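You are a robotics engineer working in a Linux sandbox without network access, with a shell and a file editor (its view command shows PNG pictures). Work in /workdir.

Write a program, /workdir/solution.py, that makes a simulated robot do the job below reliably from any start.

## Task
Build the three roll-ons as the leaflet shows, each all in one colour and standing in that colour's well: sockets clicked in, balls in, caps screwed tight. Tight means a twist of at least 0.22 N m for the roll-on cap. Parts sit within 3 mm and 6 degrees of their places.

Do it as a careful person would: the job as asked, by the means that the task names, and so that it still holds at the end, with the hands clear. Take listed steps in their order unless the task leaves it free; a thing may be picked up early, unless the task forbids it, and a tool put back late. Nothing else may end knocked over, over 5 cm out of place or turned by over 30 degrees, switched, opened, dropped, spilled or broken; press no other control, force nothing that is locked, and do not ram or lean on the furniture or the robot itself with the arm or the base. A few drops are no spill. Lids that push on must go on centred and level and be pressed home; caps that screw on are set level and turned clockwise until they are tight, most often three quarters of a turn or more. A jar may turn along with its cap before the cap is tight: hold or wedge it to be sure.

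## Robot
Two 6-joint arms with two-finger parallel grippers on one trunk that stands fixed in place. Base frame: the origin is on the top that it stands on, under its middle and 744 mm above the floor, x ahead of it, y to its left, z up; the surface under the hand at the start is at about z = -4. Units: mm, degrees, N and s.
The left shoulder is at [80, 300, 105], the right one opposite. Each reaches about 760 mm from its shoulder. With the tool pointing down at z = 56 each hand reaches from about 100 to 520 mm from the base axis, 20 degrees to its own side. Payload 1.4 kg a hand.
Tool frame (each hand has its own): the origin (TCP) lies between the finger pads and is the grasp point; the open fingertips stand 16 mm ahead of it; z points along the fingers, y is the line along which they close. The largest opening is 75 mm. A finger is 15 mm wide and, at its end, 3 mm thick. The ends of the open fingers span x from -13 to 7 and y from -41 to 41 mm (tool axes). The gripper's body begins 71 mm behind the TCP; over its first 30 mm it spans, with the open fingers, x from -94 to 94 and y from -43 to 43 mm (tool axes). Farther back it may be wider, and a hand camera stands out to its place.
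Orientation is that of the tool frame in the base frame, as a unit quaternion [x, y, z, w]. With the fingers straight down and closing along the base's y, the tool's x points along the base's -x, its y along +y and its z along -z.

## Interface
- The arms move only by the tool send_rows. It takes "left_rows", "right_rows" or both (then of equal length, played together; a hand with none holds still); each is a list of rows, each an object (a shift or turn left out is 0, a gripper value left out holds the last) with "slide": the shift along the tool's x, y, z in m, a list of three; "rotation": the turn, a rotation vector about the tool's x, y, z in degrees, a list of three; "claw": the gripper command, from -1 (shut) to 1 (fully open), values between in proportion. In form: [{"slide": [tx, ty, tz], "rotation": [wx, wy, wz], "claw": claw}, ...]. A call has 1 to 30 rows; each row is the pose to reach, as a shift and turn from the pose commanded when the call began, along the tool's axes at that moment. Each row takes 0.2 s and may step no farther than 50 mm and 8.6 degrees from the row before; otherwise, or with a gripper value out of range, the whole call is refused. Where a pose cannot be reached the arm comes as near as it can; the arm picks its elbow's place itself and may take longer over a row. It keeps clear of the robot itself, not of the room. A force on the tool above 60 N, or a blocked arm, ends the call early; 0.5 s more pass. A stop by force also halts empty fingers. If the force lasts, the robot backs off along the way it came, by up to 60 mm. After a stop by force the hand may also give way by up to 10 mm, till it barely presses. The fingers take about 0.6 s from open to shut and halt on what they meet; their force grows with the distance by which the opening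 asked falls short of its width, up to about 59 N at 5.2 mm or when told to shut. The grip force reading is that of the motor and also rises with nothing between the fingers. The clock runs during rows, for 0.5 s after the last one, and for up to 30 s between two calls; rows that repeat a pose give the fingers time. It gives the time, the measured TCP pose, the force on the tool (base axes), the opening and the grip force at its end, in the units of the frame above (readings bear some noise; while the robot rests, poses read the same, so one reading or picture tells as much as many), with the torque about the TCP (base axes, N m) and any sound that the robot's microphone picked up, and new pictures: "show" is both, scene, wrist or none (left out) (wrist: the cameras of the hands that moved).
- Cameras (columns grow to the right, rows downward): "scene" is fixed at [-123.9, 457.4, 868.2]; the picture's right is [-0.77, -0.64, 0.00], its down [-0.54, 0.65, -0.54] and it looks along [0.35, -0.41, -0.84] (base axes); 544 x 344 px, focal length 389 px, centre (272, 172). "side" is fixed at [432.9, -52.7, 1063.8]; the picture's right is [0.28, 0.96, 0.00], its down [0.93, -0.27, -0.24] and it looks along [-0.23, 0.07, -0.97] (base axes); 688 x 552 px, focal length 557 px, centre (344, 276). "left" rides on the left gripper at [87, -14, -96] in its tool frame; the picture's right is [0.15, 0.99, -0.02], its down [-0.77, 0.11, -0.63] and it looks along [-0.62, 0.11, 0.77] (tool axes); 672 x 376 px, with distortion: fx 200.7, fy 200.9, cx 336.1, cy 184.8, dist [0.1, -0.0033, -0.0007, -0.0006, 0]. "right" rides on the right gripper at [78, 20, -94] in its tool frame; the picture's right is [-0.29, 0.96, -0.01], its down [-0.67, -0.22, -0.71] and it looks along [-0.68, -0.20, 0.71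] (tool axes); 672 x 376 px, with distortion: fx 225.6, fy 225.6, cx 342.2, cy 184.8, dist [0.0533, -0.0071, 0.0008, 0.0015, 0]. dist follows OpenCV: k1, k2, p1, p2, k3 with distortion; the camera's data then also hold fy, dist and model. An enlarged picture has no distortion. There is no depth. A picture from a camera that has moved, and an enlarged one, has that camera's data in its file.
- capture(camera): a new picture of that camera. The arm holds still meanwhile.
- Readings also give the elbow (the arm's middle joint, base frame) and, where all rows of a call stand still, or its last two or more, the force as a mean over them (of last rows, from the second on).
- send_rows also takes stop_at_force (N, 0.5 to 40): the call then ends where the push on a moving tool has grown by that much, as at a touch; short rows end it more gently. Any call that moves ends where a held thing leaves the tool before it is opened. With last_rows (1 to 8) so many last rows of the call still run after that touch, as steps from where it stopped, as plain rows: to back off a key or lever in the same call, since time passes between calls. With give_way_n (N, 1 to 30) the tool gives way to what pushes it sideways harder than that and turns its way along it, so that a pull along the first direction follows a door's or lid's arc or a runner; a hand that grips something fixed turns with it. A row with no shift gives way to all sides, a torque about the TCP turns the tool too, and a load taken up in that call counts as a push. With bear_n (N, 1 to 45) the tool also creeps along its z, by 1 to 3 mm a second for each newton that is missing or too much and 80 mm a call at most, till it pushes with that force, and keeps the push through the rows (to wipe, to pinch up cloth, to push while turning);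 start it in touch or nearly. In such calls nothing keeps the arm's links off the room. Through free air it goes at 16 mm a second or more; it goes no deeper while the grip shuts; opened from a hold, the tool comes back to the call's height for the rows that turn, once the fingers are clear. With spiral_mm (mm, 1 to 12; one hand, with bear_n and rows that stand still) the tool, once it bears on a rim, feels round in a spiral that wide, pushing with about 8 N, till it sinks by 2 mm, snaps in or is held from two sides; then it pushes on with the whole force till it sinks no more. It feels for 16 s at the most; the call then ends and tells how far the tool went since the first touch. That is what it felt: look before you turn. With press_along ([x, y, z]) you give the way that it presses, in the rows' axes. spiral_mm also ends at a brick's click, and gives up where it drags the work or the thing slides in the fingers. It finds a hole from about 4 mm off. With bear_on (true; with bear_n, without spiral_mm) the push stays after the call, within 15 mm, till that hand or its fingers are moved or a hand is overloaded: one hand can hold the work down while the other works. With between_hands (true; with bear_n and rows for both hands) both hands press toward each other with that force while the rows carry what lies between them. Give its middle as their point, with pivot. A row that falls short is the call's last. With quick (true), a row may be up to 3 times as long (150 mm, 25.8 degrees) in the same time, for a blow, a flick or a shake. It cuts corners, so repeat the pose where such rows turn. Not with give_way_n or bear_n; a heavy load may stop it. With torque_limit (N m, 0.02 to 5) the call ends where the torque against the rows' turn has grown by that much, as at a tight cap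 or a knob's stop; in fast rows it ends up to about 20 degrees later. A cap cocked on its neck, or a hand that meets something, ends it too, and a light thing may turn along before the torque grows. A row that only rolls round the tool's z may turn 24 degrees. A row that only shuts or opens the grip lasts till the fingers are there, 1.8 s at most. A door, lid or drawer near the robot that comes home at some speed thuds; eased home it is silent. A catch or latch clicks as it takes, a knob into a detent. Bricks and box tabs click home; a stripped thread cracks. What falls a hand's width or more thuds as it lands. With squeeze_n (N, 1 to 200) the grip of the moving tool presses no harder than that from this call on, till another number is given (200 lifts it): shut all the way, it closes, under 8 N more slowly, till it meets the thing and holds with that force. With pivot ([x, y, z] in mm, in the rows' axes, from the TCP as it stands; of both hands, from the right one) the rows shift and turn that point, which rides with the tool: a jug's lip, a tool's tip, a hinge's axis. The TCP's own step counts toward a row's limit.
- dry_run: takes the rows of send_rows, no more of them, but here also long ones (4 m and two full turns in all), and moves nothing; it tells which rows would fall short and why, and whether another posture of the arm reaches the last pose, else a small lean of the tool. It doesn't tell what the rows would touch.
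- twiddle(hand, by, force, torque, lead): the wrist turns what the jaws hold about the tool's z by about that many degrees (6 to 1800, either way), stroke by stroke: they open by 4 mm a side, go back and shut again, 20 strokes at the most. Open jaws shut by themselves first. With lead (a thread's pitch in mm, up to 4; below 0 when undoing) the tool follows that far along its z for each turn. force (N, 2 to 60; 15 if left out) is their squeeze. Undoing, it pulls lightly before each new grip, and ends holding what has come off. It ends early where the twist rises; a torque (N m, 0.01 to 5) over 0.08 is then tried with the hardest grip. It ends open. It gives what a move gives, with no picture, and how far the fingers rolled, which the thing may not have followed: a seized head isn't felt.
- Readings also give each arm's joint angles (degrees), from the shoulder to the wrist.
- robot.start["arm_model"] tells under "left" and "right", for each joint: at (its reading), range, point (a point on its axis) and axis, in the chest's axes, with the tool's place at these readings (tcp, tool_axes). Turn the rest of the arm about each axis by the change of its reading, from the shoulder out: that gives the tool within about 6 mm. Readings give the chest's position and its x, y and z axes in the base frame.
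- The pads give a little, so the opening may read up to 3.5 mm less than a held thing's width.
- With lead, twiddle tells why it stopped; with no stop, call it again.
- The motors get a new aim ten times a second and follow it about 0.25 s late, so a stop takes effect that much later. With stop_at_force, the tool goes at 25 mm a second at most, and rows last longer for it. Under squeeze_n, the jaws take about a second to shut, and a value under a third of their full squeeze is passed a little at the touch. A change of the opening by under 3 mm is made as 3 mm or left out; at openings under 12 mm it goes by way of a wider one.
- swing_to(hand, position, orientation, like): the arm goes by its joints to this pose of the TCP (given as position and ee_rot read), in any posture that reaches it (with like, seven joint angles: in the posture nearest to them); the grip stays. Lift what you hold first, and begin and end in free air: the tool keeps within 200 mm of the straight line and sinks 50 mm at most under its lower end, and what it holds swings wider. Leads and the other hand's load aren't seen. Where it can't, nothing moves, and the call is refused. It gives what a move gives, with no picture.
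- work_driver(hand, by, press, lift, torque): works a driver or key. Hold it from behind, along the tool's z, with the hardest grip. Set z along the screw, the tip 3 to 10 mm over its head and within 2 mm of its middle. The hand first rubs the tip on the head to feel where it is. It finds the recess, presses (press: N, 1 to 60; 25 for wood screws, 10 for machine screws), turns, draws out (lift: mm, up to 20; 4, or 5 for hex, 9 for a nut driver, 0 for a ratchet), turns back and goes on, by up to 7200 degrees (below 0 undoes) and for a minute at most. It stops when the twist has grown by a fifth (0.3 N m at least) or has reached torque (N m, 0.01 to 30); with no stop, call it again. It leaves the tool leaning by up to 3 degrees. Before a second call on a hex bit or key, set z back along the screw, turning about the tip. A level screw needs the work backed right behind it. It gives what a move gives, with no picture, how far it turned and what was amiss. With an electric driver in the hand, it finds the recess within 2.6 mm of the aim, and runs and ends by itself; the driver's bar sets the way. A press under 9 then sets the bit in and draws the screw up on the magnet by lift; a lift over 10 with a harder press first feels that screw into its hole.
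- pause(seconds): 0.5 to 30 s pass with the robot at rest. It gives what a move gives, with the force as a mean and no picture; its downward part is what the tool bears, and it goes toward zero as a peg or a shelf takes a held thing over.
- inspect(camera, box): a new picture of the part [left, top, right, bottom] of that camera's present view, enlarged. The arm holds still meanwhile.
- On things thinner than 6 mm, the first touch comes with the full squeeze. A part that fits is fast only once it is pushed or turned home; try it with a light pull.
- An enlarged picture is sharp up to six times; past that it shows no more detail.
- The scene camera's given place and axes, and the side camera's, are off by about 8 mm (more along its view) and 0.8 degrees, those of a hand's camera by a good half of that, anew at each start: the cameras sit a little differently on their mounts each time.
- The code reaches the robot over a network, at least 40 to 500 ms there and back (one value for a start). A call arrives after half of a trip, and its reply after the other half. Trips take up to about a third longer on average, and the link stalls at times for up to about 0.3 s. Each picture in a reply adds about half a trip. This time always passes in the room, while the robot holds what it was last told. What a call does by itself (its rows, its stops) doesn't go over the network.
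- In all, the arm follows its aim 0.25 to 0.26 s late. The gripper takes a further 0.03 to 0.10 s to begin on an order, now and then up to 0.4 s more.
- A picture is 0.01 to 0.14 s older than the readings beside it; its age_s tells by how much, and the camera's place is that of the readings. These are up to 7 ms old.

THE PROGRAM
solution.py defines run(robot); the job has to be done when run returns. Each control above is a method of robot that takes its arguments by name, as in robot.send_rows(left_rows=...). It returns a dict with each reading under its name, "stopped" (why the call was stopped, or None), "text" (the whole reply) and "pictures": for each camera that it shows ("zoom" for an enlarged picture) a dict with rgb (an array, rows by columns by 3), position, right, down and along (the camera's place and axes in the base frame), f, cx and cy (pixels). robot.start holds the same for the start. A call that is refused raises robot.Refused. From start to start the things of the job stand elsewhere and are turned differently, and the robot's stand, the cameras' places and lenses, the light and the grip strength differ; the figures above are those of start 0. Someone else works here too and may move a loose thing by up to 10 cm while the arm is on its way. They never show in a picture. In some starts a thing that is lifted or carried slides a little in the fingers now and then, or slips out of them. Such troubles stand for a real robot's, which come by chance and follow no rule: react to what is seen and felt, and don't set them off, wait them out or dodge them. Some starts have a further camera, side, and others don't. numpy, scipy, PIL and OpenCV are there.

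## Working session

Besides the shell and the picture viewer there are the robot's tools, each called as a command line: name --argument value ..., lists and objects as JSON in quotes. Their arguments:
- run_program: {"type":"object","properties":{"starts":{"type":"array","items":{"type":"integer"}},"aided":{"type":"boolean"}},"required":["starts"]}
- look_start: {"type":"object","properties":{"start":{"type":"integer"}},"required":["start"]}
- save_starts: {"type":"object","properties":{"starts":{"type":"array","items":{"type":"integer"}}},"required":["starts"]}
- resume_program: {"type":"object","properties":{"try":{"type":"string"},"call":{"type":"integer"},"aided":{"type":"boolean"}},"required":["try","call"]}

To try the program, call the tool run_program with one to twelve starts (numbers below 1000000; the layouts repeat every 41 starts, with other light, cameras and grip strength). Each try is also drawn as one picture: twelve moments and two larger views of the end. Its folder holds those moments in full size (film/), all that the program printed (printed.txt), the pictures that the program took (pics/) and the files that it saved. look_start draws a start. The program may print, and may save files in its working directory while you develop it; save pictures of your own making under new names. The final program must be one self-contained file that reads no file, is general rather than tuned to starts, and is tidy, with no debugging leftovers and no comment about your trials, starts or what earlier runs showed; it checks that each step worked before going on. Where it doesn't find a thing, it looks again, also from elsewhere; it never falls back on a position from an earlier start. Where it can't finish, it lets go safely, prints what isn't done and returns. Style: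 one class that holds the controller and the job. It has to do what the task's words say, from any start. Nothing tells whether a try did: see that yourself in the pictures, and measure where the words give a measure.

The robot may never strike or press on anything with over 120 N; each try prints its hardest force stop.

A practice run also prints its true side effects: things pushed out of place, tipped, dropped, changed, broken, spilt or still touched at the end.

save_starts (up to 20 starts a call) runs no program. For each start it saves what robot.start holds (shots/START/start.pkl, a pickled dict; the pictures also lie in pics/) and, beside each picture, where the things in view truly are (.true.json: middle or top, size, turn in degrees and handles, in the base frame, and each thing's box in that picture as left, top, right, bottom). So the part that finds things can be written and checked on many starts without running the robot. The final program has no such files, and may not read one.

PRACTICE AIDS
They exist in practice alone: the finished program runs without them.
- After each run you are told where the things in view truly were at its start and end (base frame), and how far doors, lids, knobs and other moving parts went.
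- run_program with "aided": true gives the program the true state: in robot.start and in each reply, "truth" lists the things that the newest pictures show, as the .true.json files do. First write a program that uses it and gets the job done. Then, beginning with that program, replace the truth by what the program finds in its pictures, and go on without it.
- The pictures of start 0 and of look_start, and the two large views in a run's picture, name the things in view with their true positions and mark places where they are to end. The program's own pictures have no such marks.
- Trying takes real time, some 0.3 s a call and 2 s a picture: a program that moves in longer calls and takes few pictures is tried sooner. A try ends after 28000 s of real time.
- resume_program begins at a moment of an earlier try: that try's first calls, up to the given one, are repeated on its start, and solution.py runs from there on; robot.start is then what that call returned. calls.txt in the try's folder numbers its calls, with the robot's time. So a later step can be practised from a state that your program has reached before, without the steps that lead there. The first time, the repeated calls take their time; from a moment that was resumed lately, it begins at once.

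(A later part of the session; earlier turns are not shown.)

```bash
cd /workdir && cat src/c_see.py
```

```text
    # ---- Seeing ----

    @staticmethod
    def make_view(picture):
        """A picture with its lens, its colours balanced, and how much of each colour it shows."""
        axes = np.transpose([picture["right"], picture["down"], picture["along"]])
        lens = np.array([[picture["f"], 0, picture["cx"] - 0.5],
                         [0, picture.get("fy", picture["f"]), picture["cy"] - 0.5], [0, 0, 1]])
        image = cv2.GaussianBlur(np.float32(picture["rgb"]), (0, 0), 0.7)
        some = image.reshape(-1, 3)[::11] + 1
        grey = np.vstack([some[some.min(1) > 0.68 * some.max(1)], np.ones(3)])
        image /= np.median(grey / grey.mean(1, keepdims=True), 0)
        red, green, blue = cv2.split(image)
        light = np.maximum(np.maximum(red, green), blue)
        tones = {"pink": red - green - np.maximum(green - blue, 0),
                 "green": green - np.maximum(red, blue),
                 "blue": 0.85 * (blue - red - 2 * np.maximum(green - 0.75 * blue, 0))}
        tones = {colour: tone / (light + 12) for colour, tone in tones.items()}
        return Record(pose=pose(Rotation.from_matrix(axes).as_matrix(), picture["position"]),
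                      lens=lens, warp=np.array(picture.get("dist", np.zeros(5)), float),
                      focal=picture["f"], image=image, light=light, tones=tones,
                      plain=np.max(list(tones.values()), 0) < 0.17,
                      corner=np.array(light.shape[::-1]) - 1)

    @staticmethod
    def project(view, points):
        """The pixels of points given in the camera's frame."""
        flat = np.clip(points[:, :2] / np.maximum(points[:, 2:], 1), -20, 20)
        (k1, k2, p1, p2, _), (x, y) = view.warp, np.clip(flat, -2, 2).T
        r2 = np.minimum(x * x + y * y, 4)
        flat = flat * (1 + k1 * r2 + k2 * r2 * r2)[:, None] + np.c_[
            2 * p1 * x * y + p2 * (r2 + 2 * x * x), p1 * (r2 + 2 * y * y) + 2 * p2 * x * y]
        return flat @ view.lens[:2, :2] + view.lens[:2, 2]

    def sample(self, view, layer, points):
        column, row = np.clip(self.project(view, points).round(), 0, view.corner).astype(int).T
        return layer[row, column]

    @staticmethod
    def rays(view, pixels):
        flat = cv2.undistortPointsIter(np.float64(pixels).reshape(-1, 1, 2), view.lens, view.warp,
                                       None, None, (cv2.TERM_CRITERIA_COUNT, 20, 0))[:, 0]
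        return unit(np.c_[flat, np.ones(len(flat))])

    @staticmethod
    def in_sight(view, pixels):
        """Which pixels lie in the picture and not on a gripper."""
        column, row = np.clip(pixels.round(), 0, view.corner).astype(int).T
        return ((pixels > 4) & (pixels < view.corner - 4)).all(1) & ~view.hidden[row, column]

    def photograph(self, arm, subjects):
        """A view from a hand's camera, enlarged on the given parts if there are any."""
        box = None
        if subjects:
            cube = np.vstack([np.eye(3), -np.eye(3)]) * 42
            points = np.vstack([self.middle(p) + cube for p in subjects])
            pixels = self.project(arm.view, carry(inv(self.camera(arm)[0]), points))
            box = np.clip([pixels.min(0), pixels.max(0)], 0, arm.view.corner).astype(int)
        if box is not None and 20 < (box[1] - box[0]).min() and (
                box[1] - box[0] < 0.85 * arm.view.corner).all():
            picture = self.robot.inspect(camera=arm.name, box=box.ravel().tolist())
            view = self.make_view(picture["pictures"]["zoom"])
        else:
            view = self.make_view(self.robot.capture(camera=arm.name)["pictures"][arm.name])
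        view.pose = self.camera(arm)[0]
        hands = np.zeros(view.light.shape, np.uint8)
        for hand in self.arms:
            for block in carry(inv(view.pose) @ self.where(hand), hand_blocks(hand.opening)):
                if block[:, 2].min() > 0:
                    hull = cv2.convexHull(np.int32(self.project(view, block)))
                    cv2.fillConvexPoly(hands, hull, 1)
        view.hands = cv2.distanceTransform(1 - hands, cv2.DIST_L2, 3) < view.focal * 0.03
        dark = np.uint8(view.hands & view.plain & (view.light < 75))
        view.hidden = cv2.dilate(dark, np.ones((7, 7))) > 0
        return view

    def render(self, scene, rays):
        """For each ray, the index of the scene's part that it meets in its colour (-1: in
        another colour, -2: none). A scene lists (part, pose in the camera's frame)."""
        nearest, which = np.full(len(rays), np.inf), np.full(len(rays), -2)
        for index, (part, frame) in enumerate(scene):
            middle = carry(frame, UP * HEIGHT[part.kind] * self.size / 2)
            near = np.flatnonzero(middle @ middle - (rays @ middle) ** 2 < 46 ** 2)
            if len(near):
                far, coloured = first_hit(SHAPES[part.kind], inv(frame)[:3, 3] / self.size,
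                                          rays[near] @ frame[:3, :3])
                closer = far < nearest[near]
                nearest[near[closer]] = far[closer]
                which[near[closer]] = np.where(coloured[closer], index, -1)
        return which

    def trace(self, view, scene, index, reach):
        """Seeks a part's edges within reach of where the scene has them. Gives the outline's
        points in the part's frame, the planes through the camera in which they were found, and
        how many points should show."""
        part, frame = scene[index]
        eye = inv(frame)[:3, 3]
        pixel = norm(eye) / view.focal
        own, tangent, outward = outline(SHAPES[part.kind], eye / self.size, max(1.5, 1.5 * pixel))
        points = carry(frame, own * self.size)
        normal = unit(np.cross(points, tangent @ frame[:3, :3].T))
        normal *= np.sign((normal * (outward @ frame[:3, :3].T)).sum(1))[:, None]
        pixels = self.project(view, points)
        keep = (points[:, 2] > 0.45 * norm(points, axis=1)) & self.in_sight(view, pixels)
        if keep.sum() >= 5:
            rays = np.vstack([points[keep] + off * normal[keep] for off in (-0.4, 0.4, 2)])
            met = self.render(scene, unit(rays)).reshape(3, -1)
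            alike = np.array([p.colour == part.colour for p, _ in scene] + [False, False])
            keep[keep] = (met[0] == index) & ~alike[met[1]] & ~alike[met[2]]
        if keep.sum() < 5:
            return Record(part=part, points=np.zeros((0, 3)), planes=np.zeros((0, 3)), due=0,
                          pixel=pixel)
        own, points, normal, pixels = own[keep], points[keep], normal[keep], pixels[keep]
        along = unit(self.project(view, points + 0.1 * unit(np.cross(points, normal))) - pixels)
        across = along[:, ::-1] * (1, -1)
        span = np.ceil(max(2.5, reach / pixel))
        steps = np.arange(-span - 4, span + 4.1, 0.5)
        grid = np.float32(pixels[:, None] + steps[:, None] * across[:, None])
        colours = cv2.remap(view.image, grid, None, cv2.INTER_LINEAR, None, cv2.BORDER_REPLICATE)
        if part.colour == "white":
            level = np.log(colours + 10)
            drop = np.minimum(np.abs(level[:, 4:-12] - level[:, 12:-4]).max(2), 1)
            drop -= 2.5 * np.abs(level[:, :-16] - level[:, 3:-13]).max(2)
            merged = 0
        else:
            tone = np.clip(cv2.remap(view.tones[part.colour], grid, None, cv2.INTER_LINEAR, None,
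                                     cv2.BORDER_REPLICATE), 0, 0.4)
            drop, merged = tone[:, 3:-13] - tone[:, 13:-3], (tone.min(1) > 0.2).sum()
        drop = drop * (1 - 0.4 * (steps[8:-8] / (span + 1)) ** 2)
        best, found = drop.argmax(1), drop.max(1) > 0.12
        window = colours[np.arange(len(best))[:, None], best[:, None] + np.arange(17)]
        contrast = window[:, 1:4].mean(1) - window[:, -4:-1].mean(1)
        slope = -np.diff((window * contrast[:, None]).sum(2))
        slope = np.maximum(slope - 0.35 * slope.max(1, keepdims=True), 0) + 1e-9
        off = steps[best] + 0.25 + 0.5 * (slope @ np.arange(16)) / slope.sum(1)
        edge = pixels + off[:, None] * across
        found &= self.in_sight(view, edge)
        planes = unit(np.cross(self.rays(view, edge + along), self.rays(view, edge)))
        return Record(part=part, points=own[found], planes=planes[found],
                      due=len(own) - 0.5 * merged, pixel=pixel, far=norm(eye))

    def match(self, view, scene, members, reach, tilt=3 * DEG):
        """Moves the scene's parts with the given indices, as one, onto their edges."""
        scene = list(scene)
        first, frame = scene[members[0]]
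        centre = carry(frame, UP * HEIGHT[first.kind] * self.size / 2)
        prior = np.diag(1 / np.square([max(reach, 5)] * 3 + [tilt] * 3))
        motion = np.zeros(6)
        for reach in [reach] + list(np.geomspace(reach, 1.5, int(2 * np.log(reach)) + 1)):
            traces = [self.trace(view, scene, index, reach) for index in members]
            planes, due = np.vstack([t.planes for t in traces]), sum(t.due for t in traces)
            if len(planes) < 12:
                return Record(quality=0.0, due=due)
            noise = max(0.3 * reach, 0.6 * traces[0].pixel)
            for _ in range(4):
                points = np.vstack([carry(scene[index][1], t.points * self.size)
                                    for index, t in zip(members, traces)])
                errors, slopes = (v * norm(centre) for v in misses(points, planes))
                rows = np.c_[slopes, np.cross(points - centre, slopes)]
                weighed = rows.T / (noise + errors ** 2 / (2 * noise)) ** 2 * 40 / len(errors)
                cover = inv(weighed @ rows + prior)
                step = -cover @ (weighed @ errors + prior @ motion)
                move = pose(turn(step[3:]), centre + step[:3]) @ pose(place=-centre)
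                motion, centre = motion + step, centre + step[:3]
                for index in members:
                    scene[index] = scene[index][0], move @ scene[index][1]
        quality = (np.abs(errors) < 0.35 + 0.5 * traces[0].pixel).sum() / due
        return Record(quality=quality, due=due, traces=traces, shift=motion[:3], centre=centre,
                      cover=cover[:3, :3], scene=scene)

    def fill(self, view, scene, members):
        """The share of some parts that is in sight, and the share of that in their colour."""
        shown = right = whole = 0
        for index in members:
            part, frame = scene[index]
            spots = np.random.default_rng(0).uniform((-1, -1, 0), (1, 1, 1), (300, 3))
            spots *= np.array([RADIUS[part.kind]] * 2 + [HEIGHT[part.kind]]) * self.size
            rays = unit(carry(frame, spots))
            whole += (self.render([scene[index]], rays) == 0).sum()
            rays = rays[(self.render(scene, rays) == index) & (rays[:, 2] > 0.45)]
            pixels = self.project(view, rays * 100)
            column, row = pixels[self.in_sight(view, pixels)].round().astype(int).T
            mask = view.plain if part.colour == "white" else view.tones[part.colour] > 0.14
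            shown, right = shown + len(row), right + mask[row, column].sum()
        return shown / max(whole, 1), right / max(shown, 1)

    def is_hollow(self, view, part, frame):
        """Whether the top of a part is darker in its middle than on its rim."""
        lights = []
        for radius in (9, 18.8):
            ring = revolve((radius, HEIGHT[part.kind]), np.arange(24) * np.pi / 12) * self.size
            lights.append(np.median(self.sample(view, view.light, carry(frame, ring))))
        return lights[0] < 0.88 * lights[1]

    def ball_scores(self, view, pixels, far):
        """How much brighter a ball at each pixel and distance would be than what is round it."""
        even = np.log(cv2.morphologyEx(view.image.min(2), cv2.MORPH_OPEN, np.ones((5, 5))) + 10)
        rays = self.rays(view, pixels)
        first = unit(np.cross(rays, (0, 1, 0)))
        steps = []
        for angle in np.arange(12) * np.pi / 6:
            arm = (np.cos(angle) * first + np.sin(angle) * np.cross(rays, first)) * RADIUS["ball"]
            inner, outer = (self.sample(view, even, rays * far[:, None] + arm * self.size * share)
                            for share in (0.6, 1.3))
            steps.append(inner - outer)
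        return np.sort(steps, 0)[1:7].mean(0)

    def spots(self, view, colour):
        """Pixels in the middle of patches that may be parts of a colour, the likeliest first."""
        rows, columns = np.mgrid[:view.corner[1] + 1:3, :view.corner[0] + 1:3]
        pixels = np.c_[columns.ravel(), rows.ravel()]
        fall = np.minimum(self.rays(view, pixels) @ view.pose[2, :3], -1e-3)
        far = (self.table + 22 - view.pose[2, 3]) / fall
        if colour == "white":
            scores = self.ball_scores(view, pixels, far) - 0.12
        else:
            mask = np.uint8(view.tones[colour] > 0.17)
            mask = cv2.morphologyEx(mask, cv2.MORPH_OPEN, np.ones((2, 2)))
            borders = cv2.findContours(mask, cv2.RETR_EXTERNAL, cv2.CHAIN_APPROX_SIMPLE)[0]
            cv2.drawContours(mask, borders, -1, 1, -1)
            widths = cv2.distanceTransform(np.pad(mask, 1), cv2.DIST_L2, 5)[1:-1:3, 1:-1:3]
            scores = widths.ravel() * far / view.focal - 6
        scores = np.float32(scores * (far < 520)).reshape(rows.shape)
        peaks = np.flatnonzero((scores > 0) & (scores >= cv2.dilate(scores, np.ones((7, 7)))))
        return pixels[peaks[np.argsort(-scores.ravel()[peaks])]]

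    def scene(self, view, parts):
        return [(part, inv(view.pose) @ self.where(part)) for part in parts]

    def identify(self, view, known, pixel, choices):
        """The best match, if any is good, of one of some parts, standing at a pixel."""
        ray = view.pose[:3, :3] @ self.rays(view, pixel)[0]
        slack = 9 + 350 * np.sqrt(self.cover[self.size_at, self.size_at]) + 2 * view.doubt
        best = None
        for part in choices:
            was, part.on = part.on, "table"
            stack = [(p, inv(self.where(part)) @ self.where(p)) for p in self.stack(part)]
            part.on = was
            top = max(frame[2, 3] + HEIGHT[p.kind] * self.size for p, frame in stack)
            floor = self.table + (part.kind != "well") * TRAY_FLOOR
            members = list(range(len(stack)))
            for share in (0.8, 0.3) if top > 55 else (0.5 if part.kind == "ball" else 0.7,):
                place = view.pose[:3, 3] + ray * (floor + share * top - view.pose[2, 3]) / ray[2]
                foot = inv(view.pose) @ pose(place=np.r_[place[:2], floor])
                fit = self.match(view, [(p, foot @ f) for p, f in stack] + known, members, 14)
                if fit.quality < (best.quality if best else 0.7) or fit.due < 30:
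                    continue
                fit.part, fit.frame = part, view.pose @ fit.scene[0][1]
                shown, right = self.fill(view, fit.scene, members)
                if (part.kind in ("bottle", "socket", "cap")
                        and self.is_hollow(view, *fit.scene[0]) == (part.kind == "cap")):
                    continue
                if (abs(fit.frame[2, 3] - floor) < slack and right > 0.85
                        and shown > 0.6 / len(stack) and fit.frame[2, 2] > np.cos(13 * DEG)):
                    best = fit
        return best

    def discover(self, view, missing):
        """Looks for the missing parts in those patches of colour that nothing else explains."""
        traces = []
        for colour in sorted({part.colour for part in missing}):
            for pixel in self.spots(view, colour)[:10]:
                choices = list({p.kind: p for p in missing[::-1]
                                if p.colour == colour and not p.seen}.values())
                gone = [p for lost in missing if not lost.seen for p in self.stack(lost)]
                known = self.scene(view, [p for p in self.placed() if p not in gone])
                around = pixel + view.focal / 70 * np.array([(0, 0), (1, 1), (1, -1), (-1, 1), (-1, -1)])
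                alike = [entry for entry in known if entry[0].colour == colour]
                if not choices or (self.render(alike, self.rays(view, around)) > -2).any():
                    continue
                fit = self.identify(view, known, pixel, choices)
                if fit is None or any(norm((view.pose @ f - fit.frame)[:3, 3]) < 25
                                      for _, f in known):
                    continue
                self.put(fit.part, "table", pose(place=fit.frame[:3, 3]), (30, 30, 30), 5)
                fit.part.first_eye = view.pose[:3, 3]
                for part in self.stack(fit.part):
                    part.seen = True
                traces += fit.traces
        return traces

    @staticmethod
    def is_found(part):
        """A part counts as found once it has been seen from two places."""
        return part.on is not None and part.first_eye is None

    def confirm(self, part):
        """Takes a part as found, and as standing upright on the table or on a tray."""
        part.first_eye, at = None, part.at[2:5]
        errors = self.state[at] - (0 if part.kind == "well" else TRAY_FLOOR, 0, 0)
        noise = np.array([0.4, 0.2 * DEG, 0.2 * DEG])
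        if errors[0] ** 2 > 9 * (self.cover[at[0], at[0]] + noise[0] ** 2):
            noise[0] = 2 * abs(errors[0])
        rows = np.eye(len(self.state))[at] / noise[:, None]
        self.state, self.cover = self.weigh(self.state, rows, errors / noise)

    def placed(self):
        """All parts whose place is known."""
        return [p for root in self.parts if root.on == "table" or root.on in self.arms
                for p in self.stack(root)]

    def groups(self, placed):
        """The indices of the placed parts, in lists of those that are known to move as one."""
        groups = []
        for index, part in enumerate(placed):
            if part.on not in self.parts or self.cover[part.at[:3], part.at[:3]].sum() > 2:
                groups.append([])
            groups[-1].append(index)
        return groups

    def spread(self, arm, part, point):
        """The covariance of a point of a part (or of the table), in a hand camera's frame."""
        camera, moves = self.camera(arm)
        moves = (self.frame(part) if part else self.seat("well", "table"))[1] - moves
        rows = camera[:3, :3].T @ (moves[:3] + np.cross(moves[3:].T, point).T)
        return rows @ self.cover @ rows.T

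    def absorb(self, arm, prior, traces, widths):
        """Fits the unknowns to traced edges, ever less tolerant of stray ones."""
        cover = self.cover
        traces = [t for t in traces if len(t.points)]
        for width in widths if traces else ():
            camera, camera_moves = self.camera(arm)
            all_rows, all_errors = [], []
            for t in traces:
                frame, moves = self.frame(t.part)
                points = carry(frame, t.points * self.size)
                errors, slopes = misses(points - camera[:3, 3], t.planes @ camera[:3, :3].T)
                rows = np.c_[slopes, np.cross(points, slopes)] @ (moves - camera_moves)
                rows[:, self.size_at] += (t.points @ frame[:3, :3].T * slopes).sum(1)
                noise = (0.07 + 0.25 * t.pixel) / t.far * (2 if t.part.kind == "ball" else 1)
                weight = min(1, 25 / len(errors)) ** 0.5 / noise / (1 + (errors / noise / width) ** 2)
                all_rows.append(rows * weight[:, None])
                all_errors.append(errors * weight)
            self.state, cover = self.weigh(prior, np.vstack(all_rows), np.concatenate(all_errors))
        return cover

    def find_wall(self, arm, view):
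        """Sets the wall beside an arm as far out as the speckled table top has been seen."""
        grey = np.uint8(np.clip(view.image.mean(2), 0, 255))
        rough = cv2.blur(np.abs(np.log((grey + 25.0) / (cv2.medianBlur(grey, 9) + 25.0))), (9, 9))
        mask = cv2.erode(np.uint8((rough > 0.025) & view.plain & ~view.hands), np.ones((13, 13)))
        for border in cv2.findContours(mask, cv2.RETR_EXTERNAL, cv2.CHAIN_APPROX_NONE)[0]:
            if cv2.contourArea(border) > 600:
                arm.speckles.append((arm.q, self.rays(view, border[::6])))
        seen = [[(x, arm.side * 360, 0) for x in (60, 480)]]
        for q, rays in arm.speckles:
            camera = self.camera(arm, q)[0]
            rays = rays @ camera[:3, :3].T
            far = (self.table - camera[2, 3]) / np.minimum(rays[:, 2], -1e-3)
            points = camera[:3, 3] + rays * far[:, None]
            seen.append(points[(far < 650) & (points[:, 0] < 620)])
        normals = unit(np.array([(slope, arm.side, 0) for slope in np.linspace(-0.17, 0.17, 35)]))
        limits = (np.vstack(seen) @ normals.T).max(0)
        best = np.argmin((limits - 370 * normals[:, 0]) / np.abs(normals[:, 1]))
        arm.wall = np.r_[normals[best], limits[best]]

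    def look(self, arm, *subjects):
        """Takes a picture and learns from it. Afterwards part.seen tells what it showed."""
        self.forget(arm.rest_at, [0.6] * 3 + [0.15 * DEG] * 3)
        view = self.photograph(arm, subjects)
        ahead = carry(view.pose, (0, -80, 250))
        view.doubt = np.sqrt(view.pose[2, :3] @ self.spread(arm, None, ahead) @ view.pose[2, :3])
        placed = self.placed()
        scene, traces = self.scene(view, placed), []
        missing = sorted((p for p in self.parts if not self.is_found(p)), key=lambda p: bool(p.on))
        for part in self.parts:
            part.seen = False
        for members in sorted(self.groups(placed), key=lambda g: norm(scene[g[0]][1][:3, 3])):
            root = placed[members[0]]
            shown = self.fill(view, scene, members)[0]
            if shown < 0.15 or norm(self.middle(root) - view.pose[:3, 3]) > 480:
                continue
            spread = self.spread(arm, root, self.middle(root))
            reach = np.clip(2 * np.sqrt(np.trace(spread)), 5, 25)
            fit = self.match(view, scene, members, reach, (10 if root.on is arm else 3) * DEG)
            if fit.quality > 0.6 and fit.due > 20 and self.fill(view, fit.scene, members)[1] > 0.8:
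                if fit.shift @ inv(spread + fit.cover + 0.1 * np.eye(3)) @ fit.shift > 14:
                    if shown < 0.6 / len(members):
                        continue
                    self.doubt(root.at[:2 if root.on == "table" else 3], norm(fit.shift))
                scene = fit.scene
                traces += fit.traces
                for index in members:
                    placed[index].seen = True
            elif shown > 0.6 / len(members) and root.on == "table":
                missing.insert(0, root)
                if root.first_eye is not None:
                    root.on = None
        prior = self.state.copy()
        self.absorb(arm, prior, traces, (300, 100, 20, 6))
        view.pose = self.camera(arm)[0]
        before = self.state.copy()
        traces += self.discover(view, missing)
        prior = np.where(self.state == before, prior, self.state)
        self.absorb(arm, prior, traces, (300, 100, 20, 6))
        view.pose = self.camera(arm)[0]
        scene = self.scene(view, self.placed())
        traces = [self.trace(view, scene, index, 1.5) for index, (p, _) in enumerate(scene) if p.seen]
        self.cover = self.absorb(arm, prior, traces, (4, 3))
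        for part in self.parts:
            if part.seen and not self.is_found(part) and norm(
                    part.first_eye - view.pose[:3, 3]) > 40:
                self.confirm(part)
        if not subjects:
            self.find_wall(arm, view)
        view.pose, view.traces = self.camera(arm)[0], traces
        return view
```

```bash
cd /workdir && cat src/d_job.py src/e_run.py
```

```text
    # ---- Finding the things ----

    def other(self, arm):
        return self.arms[arm is self.arms[0]]

    def survey(self):
        """Finds all parts, and calibrates each arm by viewing them in different postures."""
        for arm in self.arms:
            self.anchor(arm)
            self.travel(arm, self.lookout(arm, 0, 190), 75)
        for arm in self.arms:
            for bearing, distance, lean, roll in ((0, 190, 0, 0), (0, 300, 0, 0), (-10, 270, 0, -65),
                                                  (-42, 300, 0, 0), (-35, 300, 0, 70),
                                                  (-25, 260, 25, 45), (-42, 290, 28, 0)):
                self.travel(arm, self.lookout(arm, arm.side * bearing * DEG, distance, lean * DEG,
                                              arm.side * roll * DEG, 125 if lean else 150))
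                self.look(arm)
            self.park(arm)
        self.search(self.parts)

    def visit(self, point, beyond):
        """Looks at a point with the nearer arm's hand held some way beyond it."""
        arm = min(self.arms, key=lambda arm: norm(point - arm.points[0]))
        distance = np.clip(norm((point - arm.points[0])[:2]) + beyond, 150, 410)
        self.park(self.other(arm))
        self.travel(arm, self.lookout(arm, self.bearing(arm, point), distance))
        self.look(arm)

    def search(self, parts, near=None):
        """Looks about, first near a place, till the given parts are found."""
        posts = [np.array([x, y, self.table]) for y in (450, 250, 60, -100, -280, -450)
                 for x in (200, 320, 440)]
        if near is not None:
            posts = [near] + sorted(posts, key=lambda post: norm(post - near))
        for post in [None] + posts:
            if post is not None:
                self.visit(post, -30)
            for part in parts:
                for beyond in (20, -40, 60):
                    if part.on and not self.is_found(part):
                        self.visit(self.middle(part), beyond)
            if all(map(self.is_found, parts)):
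                return
        raise RuntimeError("not found: " + ", ".join(
            f"{p.colour} {p.kind}" for p in parts if not self.is_found(p)))

    def refind(self, part):
        place, part.on = self.middle(part), None
        self.search([part], place)

    # ---- Planning ----

    def hand_points(self, arm, opening, load=None):
        """Points on the gripper, its camera and its load, in the tool frame."""
        mix = np.array([[1, 0], [0.5, 0.5], [0, 1]])
        points = [(np.kron(np.kron(mix[:2], mix), mix) @ hand_blocks(opening)).reshape(-1, 3),
                  carry(arm.mount, [(x, y, z) for x in (-14, 14) for y in (-14, 14)
                                    for z in (-24, 2)])]
        if load:
            shape, angles = SHAPES[load.kind], np.arange(12) * np.pi / 6
            points += [carry(inv(self.where(arm)) @ self.where(load),
                             revolve(corner[:2] * self.size, angles)) for corner in shape]
        return np.vstack(points)

    def obstacles(self, *skipped):
        """A function that gives the least room between some points and the things around."""
        parts = [p for p in self.placed() if p not in skipped and p.on not in self.arms]
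        middles = np.array([self.middle(p) for p in parts])[:, None]
        axes = np.array([self.where(p)[:3, 2] for p in parts])[:, None]
        radii, halves = self.size * np.array(
            [(54 if p.kind == "well" else RADIUS[p.kind], HEIGHT[p.kind] / 2) for p in parts]).T

        def room(points):
            off = points - middles
            along = (off * axes).sum(2)
            side = np.sqrt(np.maximum((off * off).sum(2) - along ** 2, 0)) - radii[:, None]
            over = np.abs(along) - halves[:, None]
            gap = np.where((side > 0) & (over > 0), np.hypot(side, over), np.maximum(side, over))
            return min(gap.min(), points[:, 2].min() - self.table - TRAY_FLOOR)
        return room

    def headroom(self, arm, q):
        """The room between an arm and the wall or the leaflet, which leans back behind the parts."""
        middles = np.array([self.middle(p) for p in self.placed() if p.on == "table"])
        foot = middles[np.abs(middles[:, 1] - middles[:, 1].mean()) < 220, 0].max() + 60
        normal = np.array([np.cos(25 * DEG), 0, -np.sin(25 * DEG)])
        leaflet = np.r_[normal, normal @ (max(foot, self.where(arm, q)[0, 3] + 70), 0, self.table)]
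        return min(self.gap_to(arm.wall, arm, q) - 5, self.gap_to(leaflet, arm, q))

    def grasp_pose(self, arm, kind, frame, lean, roll):
        """The tool's pose that grips a part of this kind standing at a frame."""
        point = carry(frame, UP * FITS[kind].grip * self.size)
        attitude = self.attitude(arm, point, lean, roll)
        return pose(attitude, point - attitude @ (-1, 0, FITS[kind].ahead))

    def width(self, part):
        return 2 * RADIUS[part.kind] * self.size

    def best_roll(self, arm, part, frame, lean, opening, rise, room):
        """The (merit, roll) of the best way to grip a part at a frame, with a rise above it."""
        body, best = self.hand_points(arm, opening), (-np.inf, 0.0)
        for roll in np.arange(-105, 106, 15) * DEG:
            tool = self.grasp_pose(arm, part.kind, frame, lean, roll)
            qs = [self.solve(arm, raised(tool, height), 3 * DEG, 1) for height in (0, rise)]
            if qs[0] is None or qs[1] is None:
                continue
            gap = min(self.headroom(arm, qs[0]),
                      *(room(carry(raised(tool, height), body)) for height in (0, 12, 30)))
            ease = min(self.leeway(arm, qs[0]) / DEG, 15) / 5 + min(qs[1][2] / DEG, 55) / 8
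            if gap > 0:
                best = max(best, (min(gap, 8) + min(gap, 16) + ease - 2 * abs(roll), roll))
        return best

    def plan(self, part, target):
        """Chooses the arm, the lean of the grip and the rolls for taking and for setting a part."""
        fit, plans = FITS[part.kind], []
        there, rise = self.seat(part.kind, target)[0], (fit.mouth - fit.seat) * self.size + 6
        rooms = self.obstacles(part), self.obstacles(part, *self.stack(self.bottle_under(target)))
        for arm in self.arms:
            for lean in np.array([0, 8, 16, 24, 32, 40, 48]) * DEG:
                set_down = self.best_roll(arm, part, there, lean, self.width(part) + 12, rise,
                                          rooms[1])
                if set_down[0] == -np.inf:
                    continue
                for first in (0, 15 * DEG, 30 * DEG) if part.kind == "ball" else (lean,):
                    take = self.best_roll(arm, part, self.where(part), first,
                                          self.width(part) + 18, 30, rooms[0])
                    plans.append(Record(merit=take[0] + set_down[0] - 7 * (lean + first), arm=arm,
                                        take=(first, take[1]), set_down=(lean, set_down[1])))
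        plans = [plan for plan in plans if plan.merit > -np.inf]
        if not plans:
            raise RuntimeError("no arm reaches both places")
        return max(plans, key=lambda plan: plan.merit)

    def bottle_under(self, target):
        return target.on if target.kind == "socket" else self.part("bottle", target.colour)

    # ---- Handling ----

    def take(self, arm, part, lean, roll):
        """Grips a part and lifts it."""
        def grasp():
            return self.grasp_pose(arm, part.kind, self.where(part), lean, roll)
        fit, expected = FITS[part.kind], self.middle(part)
        clear = (HEIGHT[part.kind] - fit.grip) * self.size + 28
        self.park(self.other(arm))
        self.travel(arm, self.solve_near(arm, raised(grasp(), clear)), self.width(part) + 18)
        for subjects in ((), (part,)):
            self.look(arm, *subjects)
            if not part.seen:
                self.refind(part)
                raise RuntimeError("it was not at its place")
            if norm(self.middle(part) - expected) > 8:
                raise RuntimeError("it has been moved")
            if not subjects:
                self.settle(arm, raised(grasp(), clear - 8), 2.5, 2)
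                self.follow(arm, self.line(arm, grasp()))
        self.settle(arm, grasp(), 1.0)
        if norm((grasp() - self.where(arm))[:3, 3]) > 4:
            raise RuntimeError("the fingers did not get round it")
        local = inv(self.where(arm)) @ self.where(part)
        self.grip(arm, 0, squeeze_n=fit.squeeze)
        if not -6 < arm.opening - self.width(part) < 3:
            self.grip(arm, self.width(part) + 18)
            raise RuntimeError("the grip missed it")
        local[1, 3] -= carry(local, UP * fit.grip * self.size)[1]
        self.put(part, arm, self.where(arm) @ local, (1.5, 1.5, 1.5), 3)
        self.follow(arm, self.line(arm, raised(self.where(arm), 25)))
        self.check_hold(arm, part)

    def check_hold(self, arm, part, *subjects):
        """Sees how a part now sits in the fingers, together with other subjects."""
        if arm.opening < self.width(part) - 9:
            raise RuntimeError("it slipped out")
        self.look(arm, part, *subjects)

    def fitting_pose(self, arm, part, target, height, like):
        """The tool's pose, turned about like the given one, with its part a height over its seat."""
        local = inv(self.where(arm)) @ self.where(part)
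        seat = self.seat(part.kind, target)[0]
        attitude, point = like[:3, :3], UP * RADIUS["ball"] * self.size
        if part.kind != "ball":
            attitude = turn_between(attitude @ local[:3, 2], UP) @ attitude
        return pose(attitude, seat[:3, 3] + point + UP * height - attitude @ carry(local, point))

    def offset(self, part, target):
        """Where a part's foot is from its seat, and its tilt."""
        frame, seat = self.where(part), self.seat(part.kind, target)[0]
        if part.kind == "ball":
            return self.middle(part) - seat[:3, 3] - UP * RADIUS["ball"] * self.size, 0.0
        return frame[:3, 3] - seat[:3, 3], np.arccos(min(frame[2, 2], 1))

    def line_up(self, arm, part, target, lean, roll):
        """Brings the held part just over the part that takes it."""
        fit, well = FITS[part.kind], self.part("well", target.colour)
        mouth, expected = (fit.mouth - fit.seat) * self.size, self.middle(well)
        like = self.grasp_pose(arm, part.kind, self.seat(part.kind, target)[0], lean, roll)
        self.travel(arm, self.solve_near(arm, self.fitting_pose(arm, part, target, mouth + 16, like)))
        self.doubt(part.at, (1.5, 0.2, 1.5, DEG, 3 * DEG, DEG))
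        for attempt in range(5):
            self.check_hold(arm, part, *self.stack(well))
            if not well.seen:
                self.refind(well)
            if norm(self.middle(well) - expected) > 10:
                raise RuntimeError("the holder has been moved")
            off, tilt = self.offset(part, target)
            if attempt and norm(off[:2]) < 0.6 + 0.15 * attempt and tilt < 1.5 * DEG:
                break
            goal = self.fitting_pose(arm, part, target, mouth + 4, like)
            self.follow(arm, self.line(arm, goal))
            self.settle(arm, goal, 0.5)
        return like

    def push(self, arm, q, point, force, torque=(0, 0, 0)):
        """The joint offsets by which the tool exerts a force at a point, and a torque."""
        tool, axes, points = self.forward(arm, q + self.state[arm.joints_at[0]])
        error = self.where(arm, q) @ inv(tool)
        axes, points = axes @ error[:3, :3].T, carry(error, points)
        return (np.cross(axes, point - points) @ force / 1000 + axes @ torque) / STIFFNESS

    def lower(self, arm, part, target, like, height):
        self.follow(arm, self.line(arm, self.fitting_pose(arm, part, target, height, like), 3),
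                    free=False)
        return self.offset(part, target)[0][2]

    def bear(self, arm, q, point, force, torque=(0, 0, 0), rows=3):
        """Aims at the joint angles q, and gradually exerts a force at a point and a torque."""
        aim = q + arm.bias + self.push(arm, q, point, force, torque)
        self.command(arm, list(np.linspace(arm.aim_q, aim, rows + 1)[1:]))

    def let_go(self, arm, part, on):
        """Opens the fingers, lifts them clear and looks at where the part is left."""
        self.relax(arm)
        frame = self.where(part)
        self.grip(arm, self.width(part) + 12)
        self.put(part, on, frame, (1.5, 1.5, 5), 2)
        self.follow(arm, self.line(arm, raised(self.where(arm), 45)))
        self.look(arm, part, on)


def run(robot):
    RollOnJob(robot).run()
```

```bash
cd /workdir && cat src/dev.py; for i in 1 3 4 5; do echo "#### m$i"; cat src/m$i.py; done
```

```text
import pickle, time, traceback, re, copy
np.set_printoptions(precision=1,suppress=True,linewidth=220)
class Spy:
    def __init__(s,robot): s.r=robot;s.start=robot.start;s.Refused=robot.Refused;s.n=0;s.t=0;s.truth=robot.start.get('truth');s.pic=None;s.out=[];s.calls=[]
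    def __getattr__(s,name):
        def call(**k):
            r=getattr(s.r,name)(**k);s.n+=1;s.t=r.get('t',s.t)
            if r.get('pictures'):
                s.truth=r.get('truth');p=dict(list(r['pictures'].values())[0]);p['rgb']=cv2.imencode('.png',p['rgb'])[1];s.pic=p
            else:
                x=' | '.join(l for l in r['text'].split('\n') if not re.match(r'(t:|left_|right_|chest|head pan|left joints allow|right joints allow)',l))
                if x: s.out.append(f'#{s.n} {s.t} TEXT {x}')
            return r
        return call
class Dev(RollOnJob):
    def __init__(s,robot):
        super().__init__(Spy(robot));s.snaps=[];s.t0=time.time();s.moves=[]
    def say(s,*a): s.robot.out.append(f'#{s.robot.n} {s.robot.t} '+re.sub(' +',' ',' '.join(str(x) for x in a)))
    def dump(s): 
        d={k:v for k,v in s.__dict__.items() if k not in('robot','snaps','t0','moves','heard','views')}
        for a in s.arms: a.view=Record(**{k:v for k,v in vars(a.view).items() if k in('pose','lens','warp','focal','corner')})
        return pickle.dumps(d)
    def mark(s,tag): s.snaps.append(dict(k='mark',n=s.robot.n,tag=tag,state=s.dump()));s.say('MARK',tag,'real',int(time.time()-s.t0),'cpu',int(time.process_time()))
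    def nm(s,p): return p.colour[0]+p.kind[:2]
    def look(s,arm,*sub):
        st=s.dump();t=time.process_time();was={p.number:(p.on,s.middle(p) if p in s.placed() else None) for p in s.parts}
        v=super().look(arm,*sub)
        s.snaps.append(dict(k='look',n=s.robot.n,state=st,arm=arm.name,sub=[p.number for p in sub],pic=s.robot.pic,truth=s.robot.truth,after=s.state.copy()))
        def d(p):
            if was[p.number][1] is None: return '+'
            if p.first_eye is not None: return '?%.0f'%norm(s.middle(p)-was[p.number][1])
            m=norm(s.middle(p)-was[p.number][1]);return '(%.0f)'%m if m>2 else ''
        s.say('look',arm.name[0],'f%d'%v.focal,' '.join(s.nm(p)+d(p) for p in s.parts if p.seen),*['UNSEEN '+s.nm(p) for p in sub if not p.seen],'|',s.state[arm.rest_at[:3]],'s%.3f'%s.size,'%.1fs'%(time.process_time()-t))
        return v
    def plan(s,part,*a,**k):
        p=super().plan(part,*a,**k)
        if p: s.say('plan',s.nm(part),p.arm.name,'%.1f'%p.merit,np.array(p.take)/DEG,np.array(p.set_down)/DEG)
        return p
    def offset(s,part,target):
        o=super().offset(part,target);a=part.on if part.on in s.arms else None
        s.say('  off',s.nm(part),o[0],'tilt %.1f'%(o[1]/DEG),*(('F',a.force,'w',a.opening) if a else ()));return o
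    def follow(s,arm,path,*a,**k):
        q0=arm.q.copy();super().follow(arm,path,*a,**k)
        s.moves.append(dict(n=s.robot.n,arm=arm.name,q0=q0,goal=path[-1],q=arm.q.copy(),aim=arm.aim_q.copy(),way=arm.way.copy(),free=k.get('free',True),err=(s.forward(arm,arm.q)[0]-s.forward(arm,path[-1])[0])[:3,3]))
    def report(s):
        for a in s.arms:
            sd=np.sqrt(abs(np.diag(s.cover)));s.say(a.name,'base',s.state[a.base_at[:3]],s.state[a.base_at[3:5]]/DEG,'off',s.state[a.joints_at[0]]/DEG,'play*10',s.state[a.joints_at[3]]/DEG*10,'mount',s.state[a.mount_at[:3]],'+-',sd[a.mount_at[:3]],'drag*10',a.drag/DEG*10)
        s.say('table %.1f size %.3f'%(s.table,s.size),*[f'{s.nm(p)}{s.middle(p).round().astype(int)}' for p in s.placed()])
    def true(s,part):
        n={'bottle':'roll-on bottle','socket':'ball socket','cap':'roll-on cap','ball':'roller ball','well':'marble holder'}[part.kind];m=s.middle(part)
        c=[t for t in s.robot.truth or [] if t['name']==n]
        if c:
            t=min(c,key=lambda t:norm(t['centre']-m));return (s.nm(part),t['centre'],t['yaw'],t['tilt'])
def run(robot):
    if 'STATE' in globals():
        import base64,zlib
        job=Dev.__new__(Dev);job.__dict__.update(pickle.loads(zlib.decompress(base64.b64decode(STATE))));job.robot=Spy(robot);job.robot.n=N0;job.snaps=[];job.moves=[];job.t0=time.time();job.heard=''
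    else: job=Dev(robot)
    try: main(job)
    except Exception: job.say(traceback.format_exc()[-900:])
    finally:
        job.mark('end')
        open('out.txt','w').write('\n'.join(job.robot.out)+'\n');pickle.dump((job.snaps,job.moves),open('log.pkl','wb'))
#### m1
def main(s):
    s.survey();s.report();s.mark('surveyed')
    for c in COLOURS:
        part,target=s.part('bottle',c),s.part('well',c)
        for k in range(3):
            try:
                p=s.plan(part,target);a=p.arm
                s.take(a,part,*p.take);s.say('w',a.opening,s.width(part),s.true(part));break
            except RuntimeError as e: s.say('ERR',e)
        for k in range(3):
            try: like=s.line_up(a,part,target,*p.set_down);s.say(s.true(part));break
            except RuntimeError as e: s.say('ERR',e)
        s.lower(a,part,target,like,-2)
        s.let_go(a,part,target);s.offset(part,target);s.say(s.true(part))
        s.mark(c)
    s.report()
    a=s.arms[0];s.park(s.arms[1])
    for c in COLOURS:
        part=s.part('socket',c)
        for lean,roll,h,dx in ((0,0,60,80),(0,0,70,0),(0,60,70,0)):
            g=raised(s.grasp_pose(a,'socket',s.where(part),lean*DEG,roll*DEG),h);g[0,3]+=dx
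            s.travel(a,s.solve_near(a,g),75);s.look(a,part)
#### m3
def fetch(s,part,target):
    for k in range(3):
        try:
            p=s.plan(part,target);a=p.arm
            s.take(a,part,*p.take);s.say('w',a.opening,'%.1f'%s.width(part),s.true(part));break
        except RuntimeError as e: s.say('ERR',e)
    for k in range(3):
        try: like=s.line_up(a,part,target,*p.set_down);s.say(s.true(part));break
        except RuntimeError as e: s.say('ERR',e)
    return a,like
def main(s):
    for c in COLOURS:
        part,target=s.part('socket',c),s.part('bottle',c)
        a,like=fetch(s,part,target);s.mark('s_over_'+c)
        s.lower(a,part,target,like,0)
        q=s.solve(a,s.fitting_pose(a,part,target,0,like));s.heard=''
        for f in (6,12,18,24,30,36,42):
            s.bear(a,q,s.middle(part),-UP*f);s.say('f',f);s.offset(part,target)
            if 'click' in s.heard: break
        s.let_go(a,part,target);s.offset(part,target);s.say(s.true(part))
        s.mark('s_'+c)
    for c,part in zip(COLOURS,[p for p in s.parts if p.kind=='ball']):
        target=s.part('socket',c)
        a,like=fetch(s,part,target);s.mark('b_over_'+c)
        s.lower(a,part,target,like,0);s.look(a,part);s.say(s.true(part))
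        q=s.solve(a,s.fitting_pose(a,part,target,0,like));s.heard=''
        for f in (6,12,18,24):
            s.bear(a,q,s.middle(part),-UP*f);s.say('f',f);s.offset(part,target)
            if 'click' in s.heard: break
        s.let_go(a,part,target);s.offset(part,target);s.say(s.true(part))
        s.mark('b_'+c)
#### m4
def fetch(s,part,target):
    for k in range(3):
        try:
            p=s.plan(part,target);a=p.arm
            s.take(a,part,*p.take);s.say('w',a.opening,'%.1f'%s.width(part),s.true(part));break
        except RuntimeError as e: s.say('ERR',e)
    for k in range(3):
        try: like=s.line_up(a,part,target,*p.set_down);s.say(s.true(part));break
        except RuntimeError as e: s.say('ERR',e)
    return a,like,p
def main(s):
    balls=[p for p in s.parts if p.kind=='ball']
    for b in balls: s.put(b,b.on,s.seat('ball',b.on)[0],(1,1,3),0)
    a=s.arms[1];b=balls[0]
    g=s.grasp_pose(a,'ball',s.where(b),5*DEG,0);g=raised(g,22)
    s.travel(a,s.solve_near(a,raised(g,15)),12);s.look(a,b);s.offset(b,b.on)
    g=raised(s.grasp_pose(a,'ball',s.where(b),5*DEG,0),22)
    s.settle(a,raised(g,3),0.7);q=s.solve(a,g)
    for f in (8,16,24,32,40,46):
        s.bear(a,q,s.middle(b),-UP*f);s.say('f',f,(s.where(a)-g)[:3,3],a.force)
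        if 'snap' in s.heard: break
    s.relax(a);s.follow(a,s.line(a,raised(g,20)));s.look(a,b);s.offset(b,b.on);s.say(s.true(b))
    part,target=s.part('cap','blue'),s.part('bottle','blue')
    a,like,p=fetch(s,part,target);s.mark('c_over')
    for h in (20,10,5,0):
        s.lower(a,part,target,like,h)
    s.look(a,part,target);s.offset(part,target);s.say(s.true(part),s.true(target));s.mark('c_down')
#### m5
def about(frame,centre,ang):
    return pose(turn(UP*ang),centre)@pose(place=-centre)@frame
def tr(s,cap,bot):
    s.robot.capture(camera='left');c,b=s.true(cap),s.true(bot)
    return 'cap',c[1],c[3],'bot',b[1],b[2],b[3],'rel %d'%((c[2]-b[2])%360)
def stroke(s,a,cap,bot,T,c,th,total,force,M,piece=24):
    q=s.solve(a,about(T,c,-th*DEG));s.bear(a,q,c,force,M)
    while th<total:
        aims=[]
        for k in range(1,5):
            qn=s.solve(a,about(T,c,-(th+piece*k/4)*DEG));a.way=np.clip(a.way+(qn-q)/(0.05*DEG),-1,1);q=qn
            aims.append(q+a.bias+a.way*a.drag+s.push(a,q,c,force,M))
        s.command(a,aims+aims[-1:]*4);th+=piece
        now=s.where(a);got=-turn_vector(now[:3,:3]@T[:3,:3].T)[2]/DEG
        tq=a.torque+np.cross(now[:3,3]-c,a.force)/1000
        tool,ax,pt=s.forward(a,a.q);tau=np.cross(ax,tool[:3,3]-pt)@a.force/1000+ax@a.torque
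        s.say(th,'lag %.1f'%(th-got),'d6 %.2f tau6 %.2f'%((a.q-a.aim_q)[5]/DEG,tau[5]),'T*100',(tq*100).round(),'F',a.force,'w',a.opening,*tr(s,cap,bot))
def main(s):
    a=s.arms[0];cap,bot=s.part('cap','blue'),s.part('bottle','blue')
    T=s.where(a);c=s.middle(cap);c[:2]=s.middle(s.part('well','blue'))[:2];s.say(c-s.middle(cap))
    for F,M in ((3,0),(8,0.6),(8,1.1),(8,1.6)):
        s.say('== F,M',F,M)
        stroke(s,a,cap,bot,T,c,0,60,-UP*F,np.array([M,0,0.]),20);s.relax(a)
        s.grip(a,s.width(cap)+20)
        s.follow(a,[s.solve(a,about(T,c,-t*DEG)) for t in np.linspace(60,0,12)]);s.settle(a,T,1,2)
        s.grip(a,0,squeeze_n=200)
```

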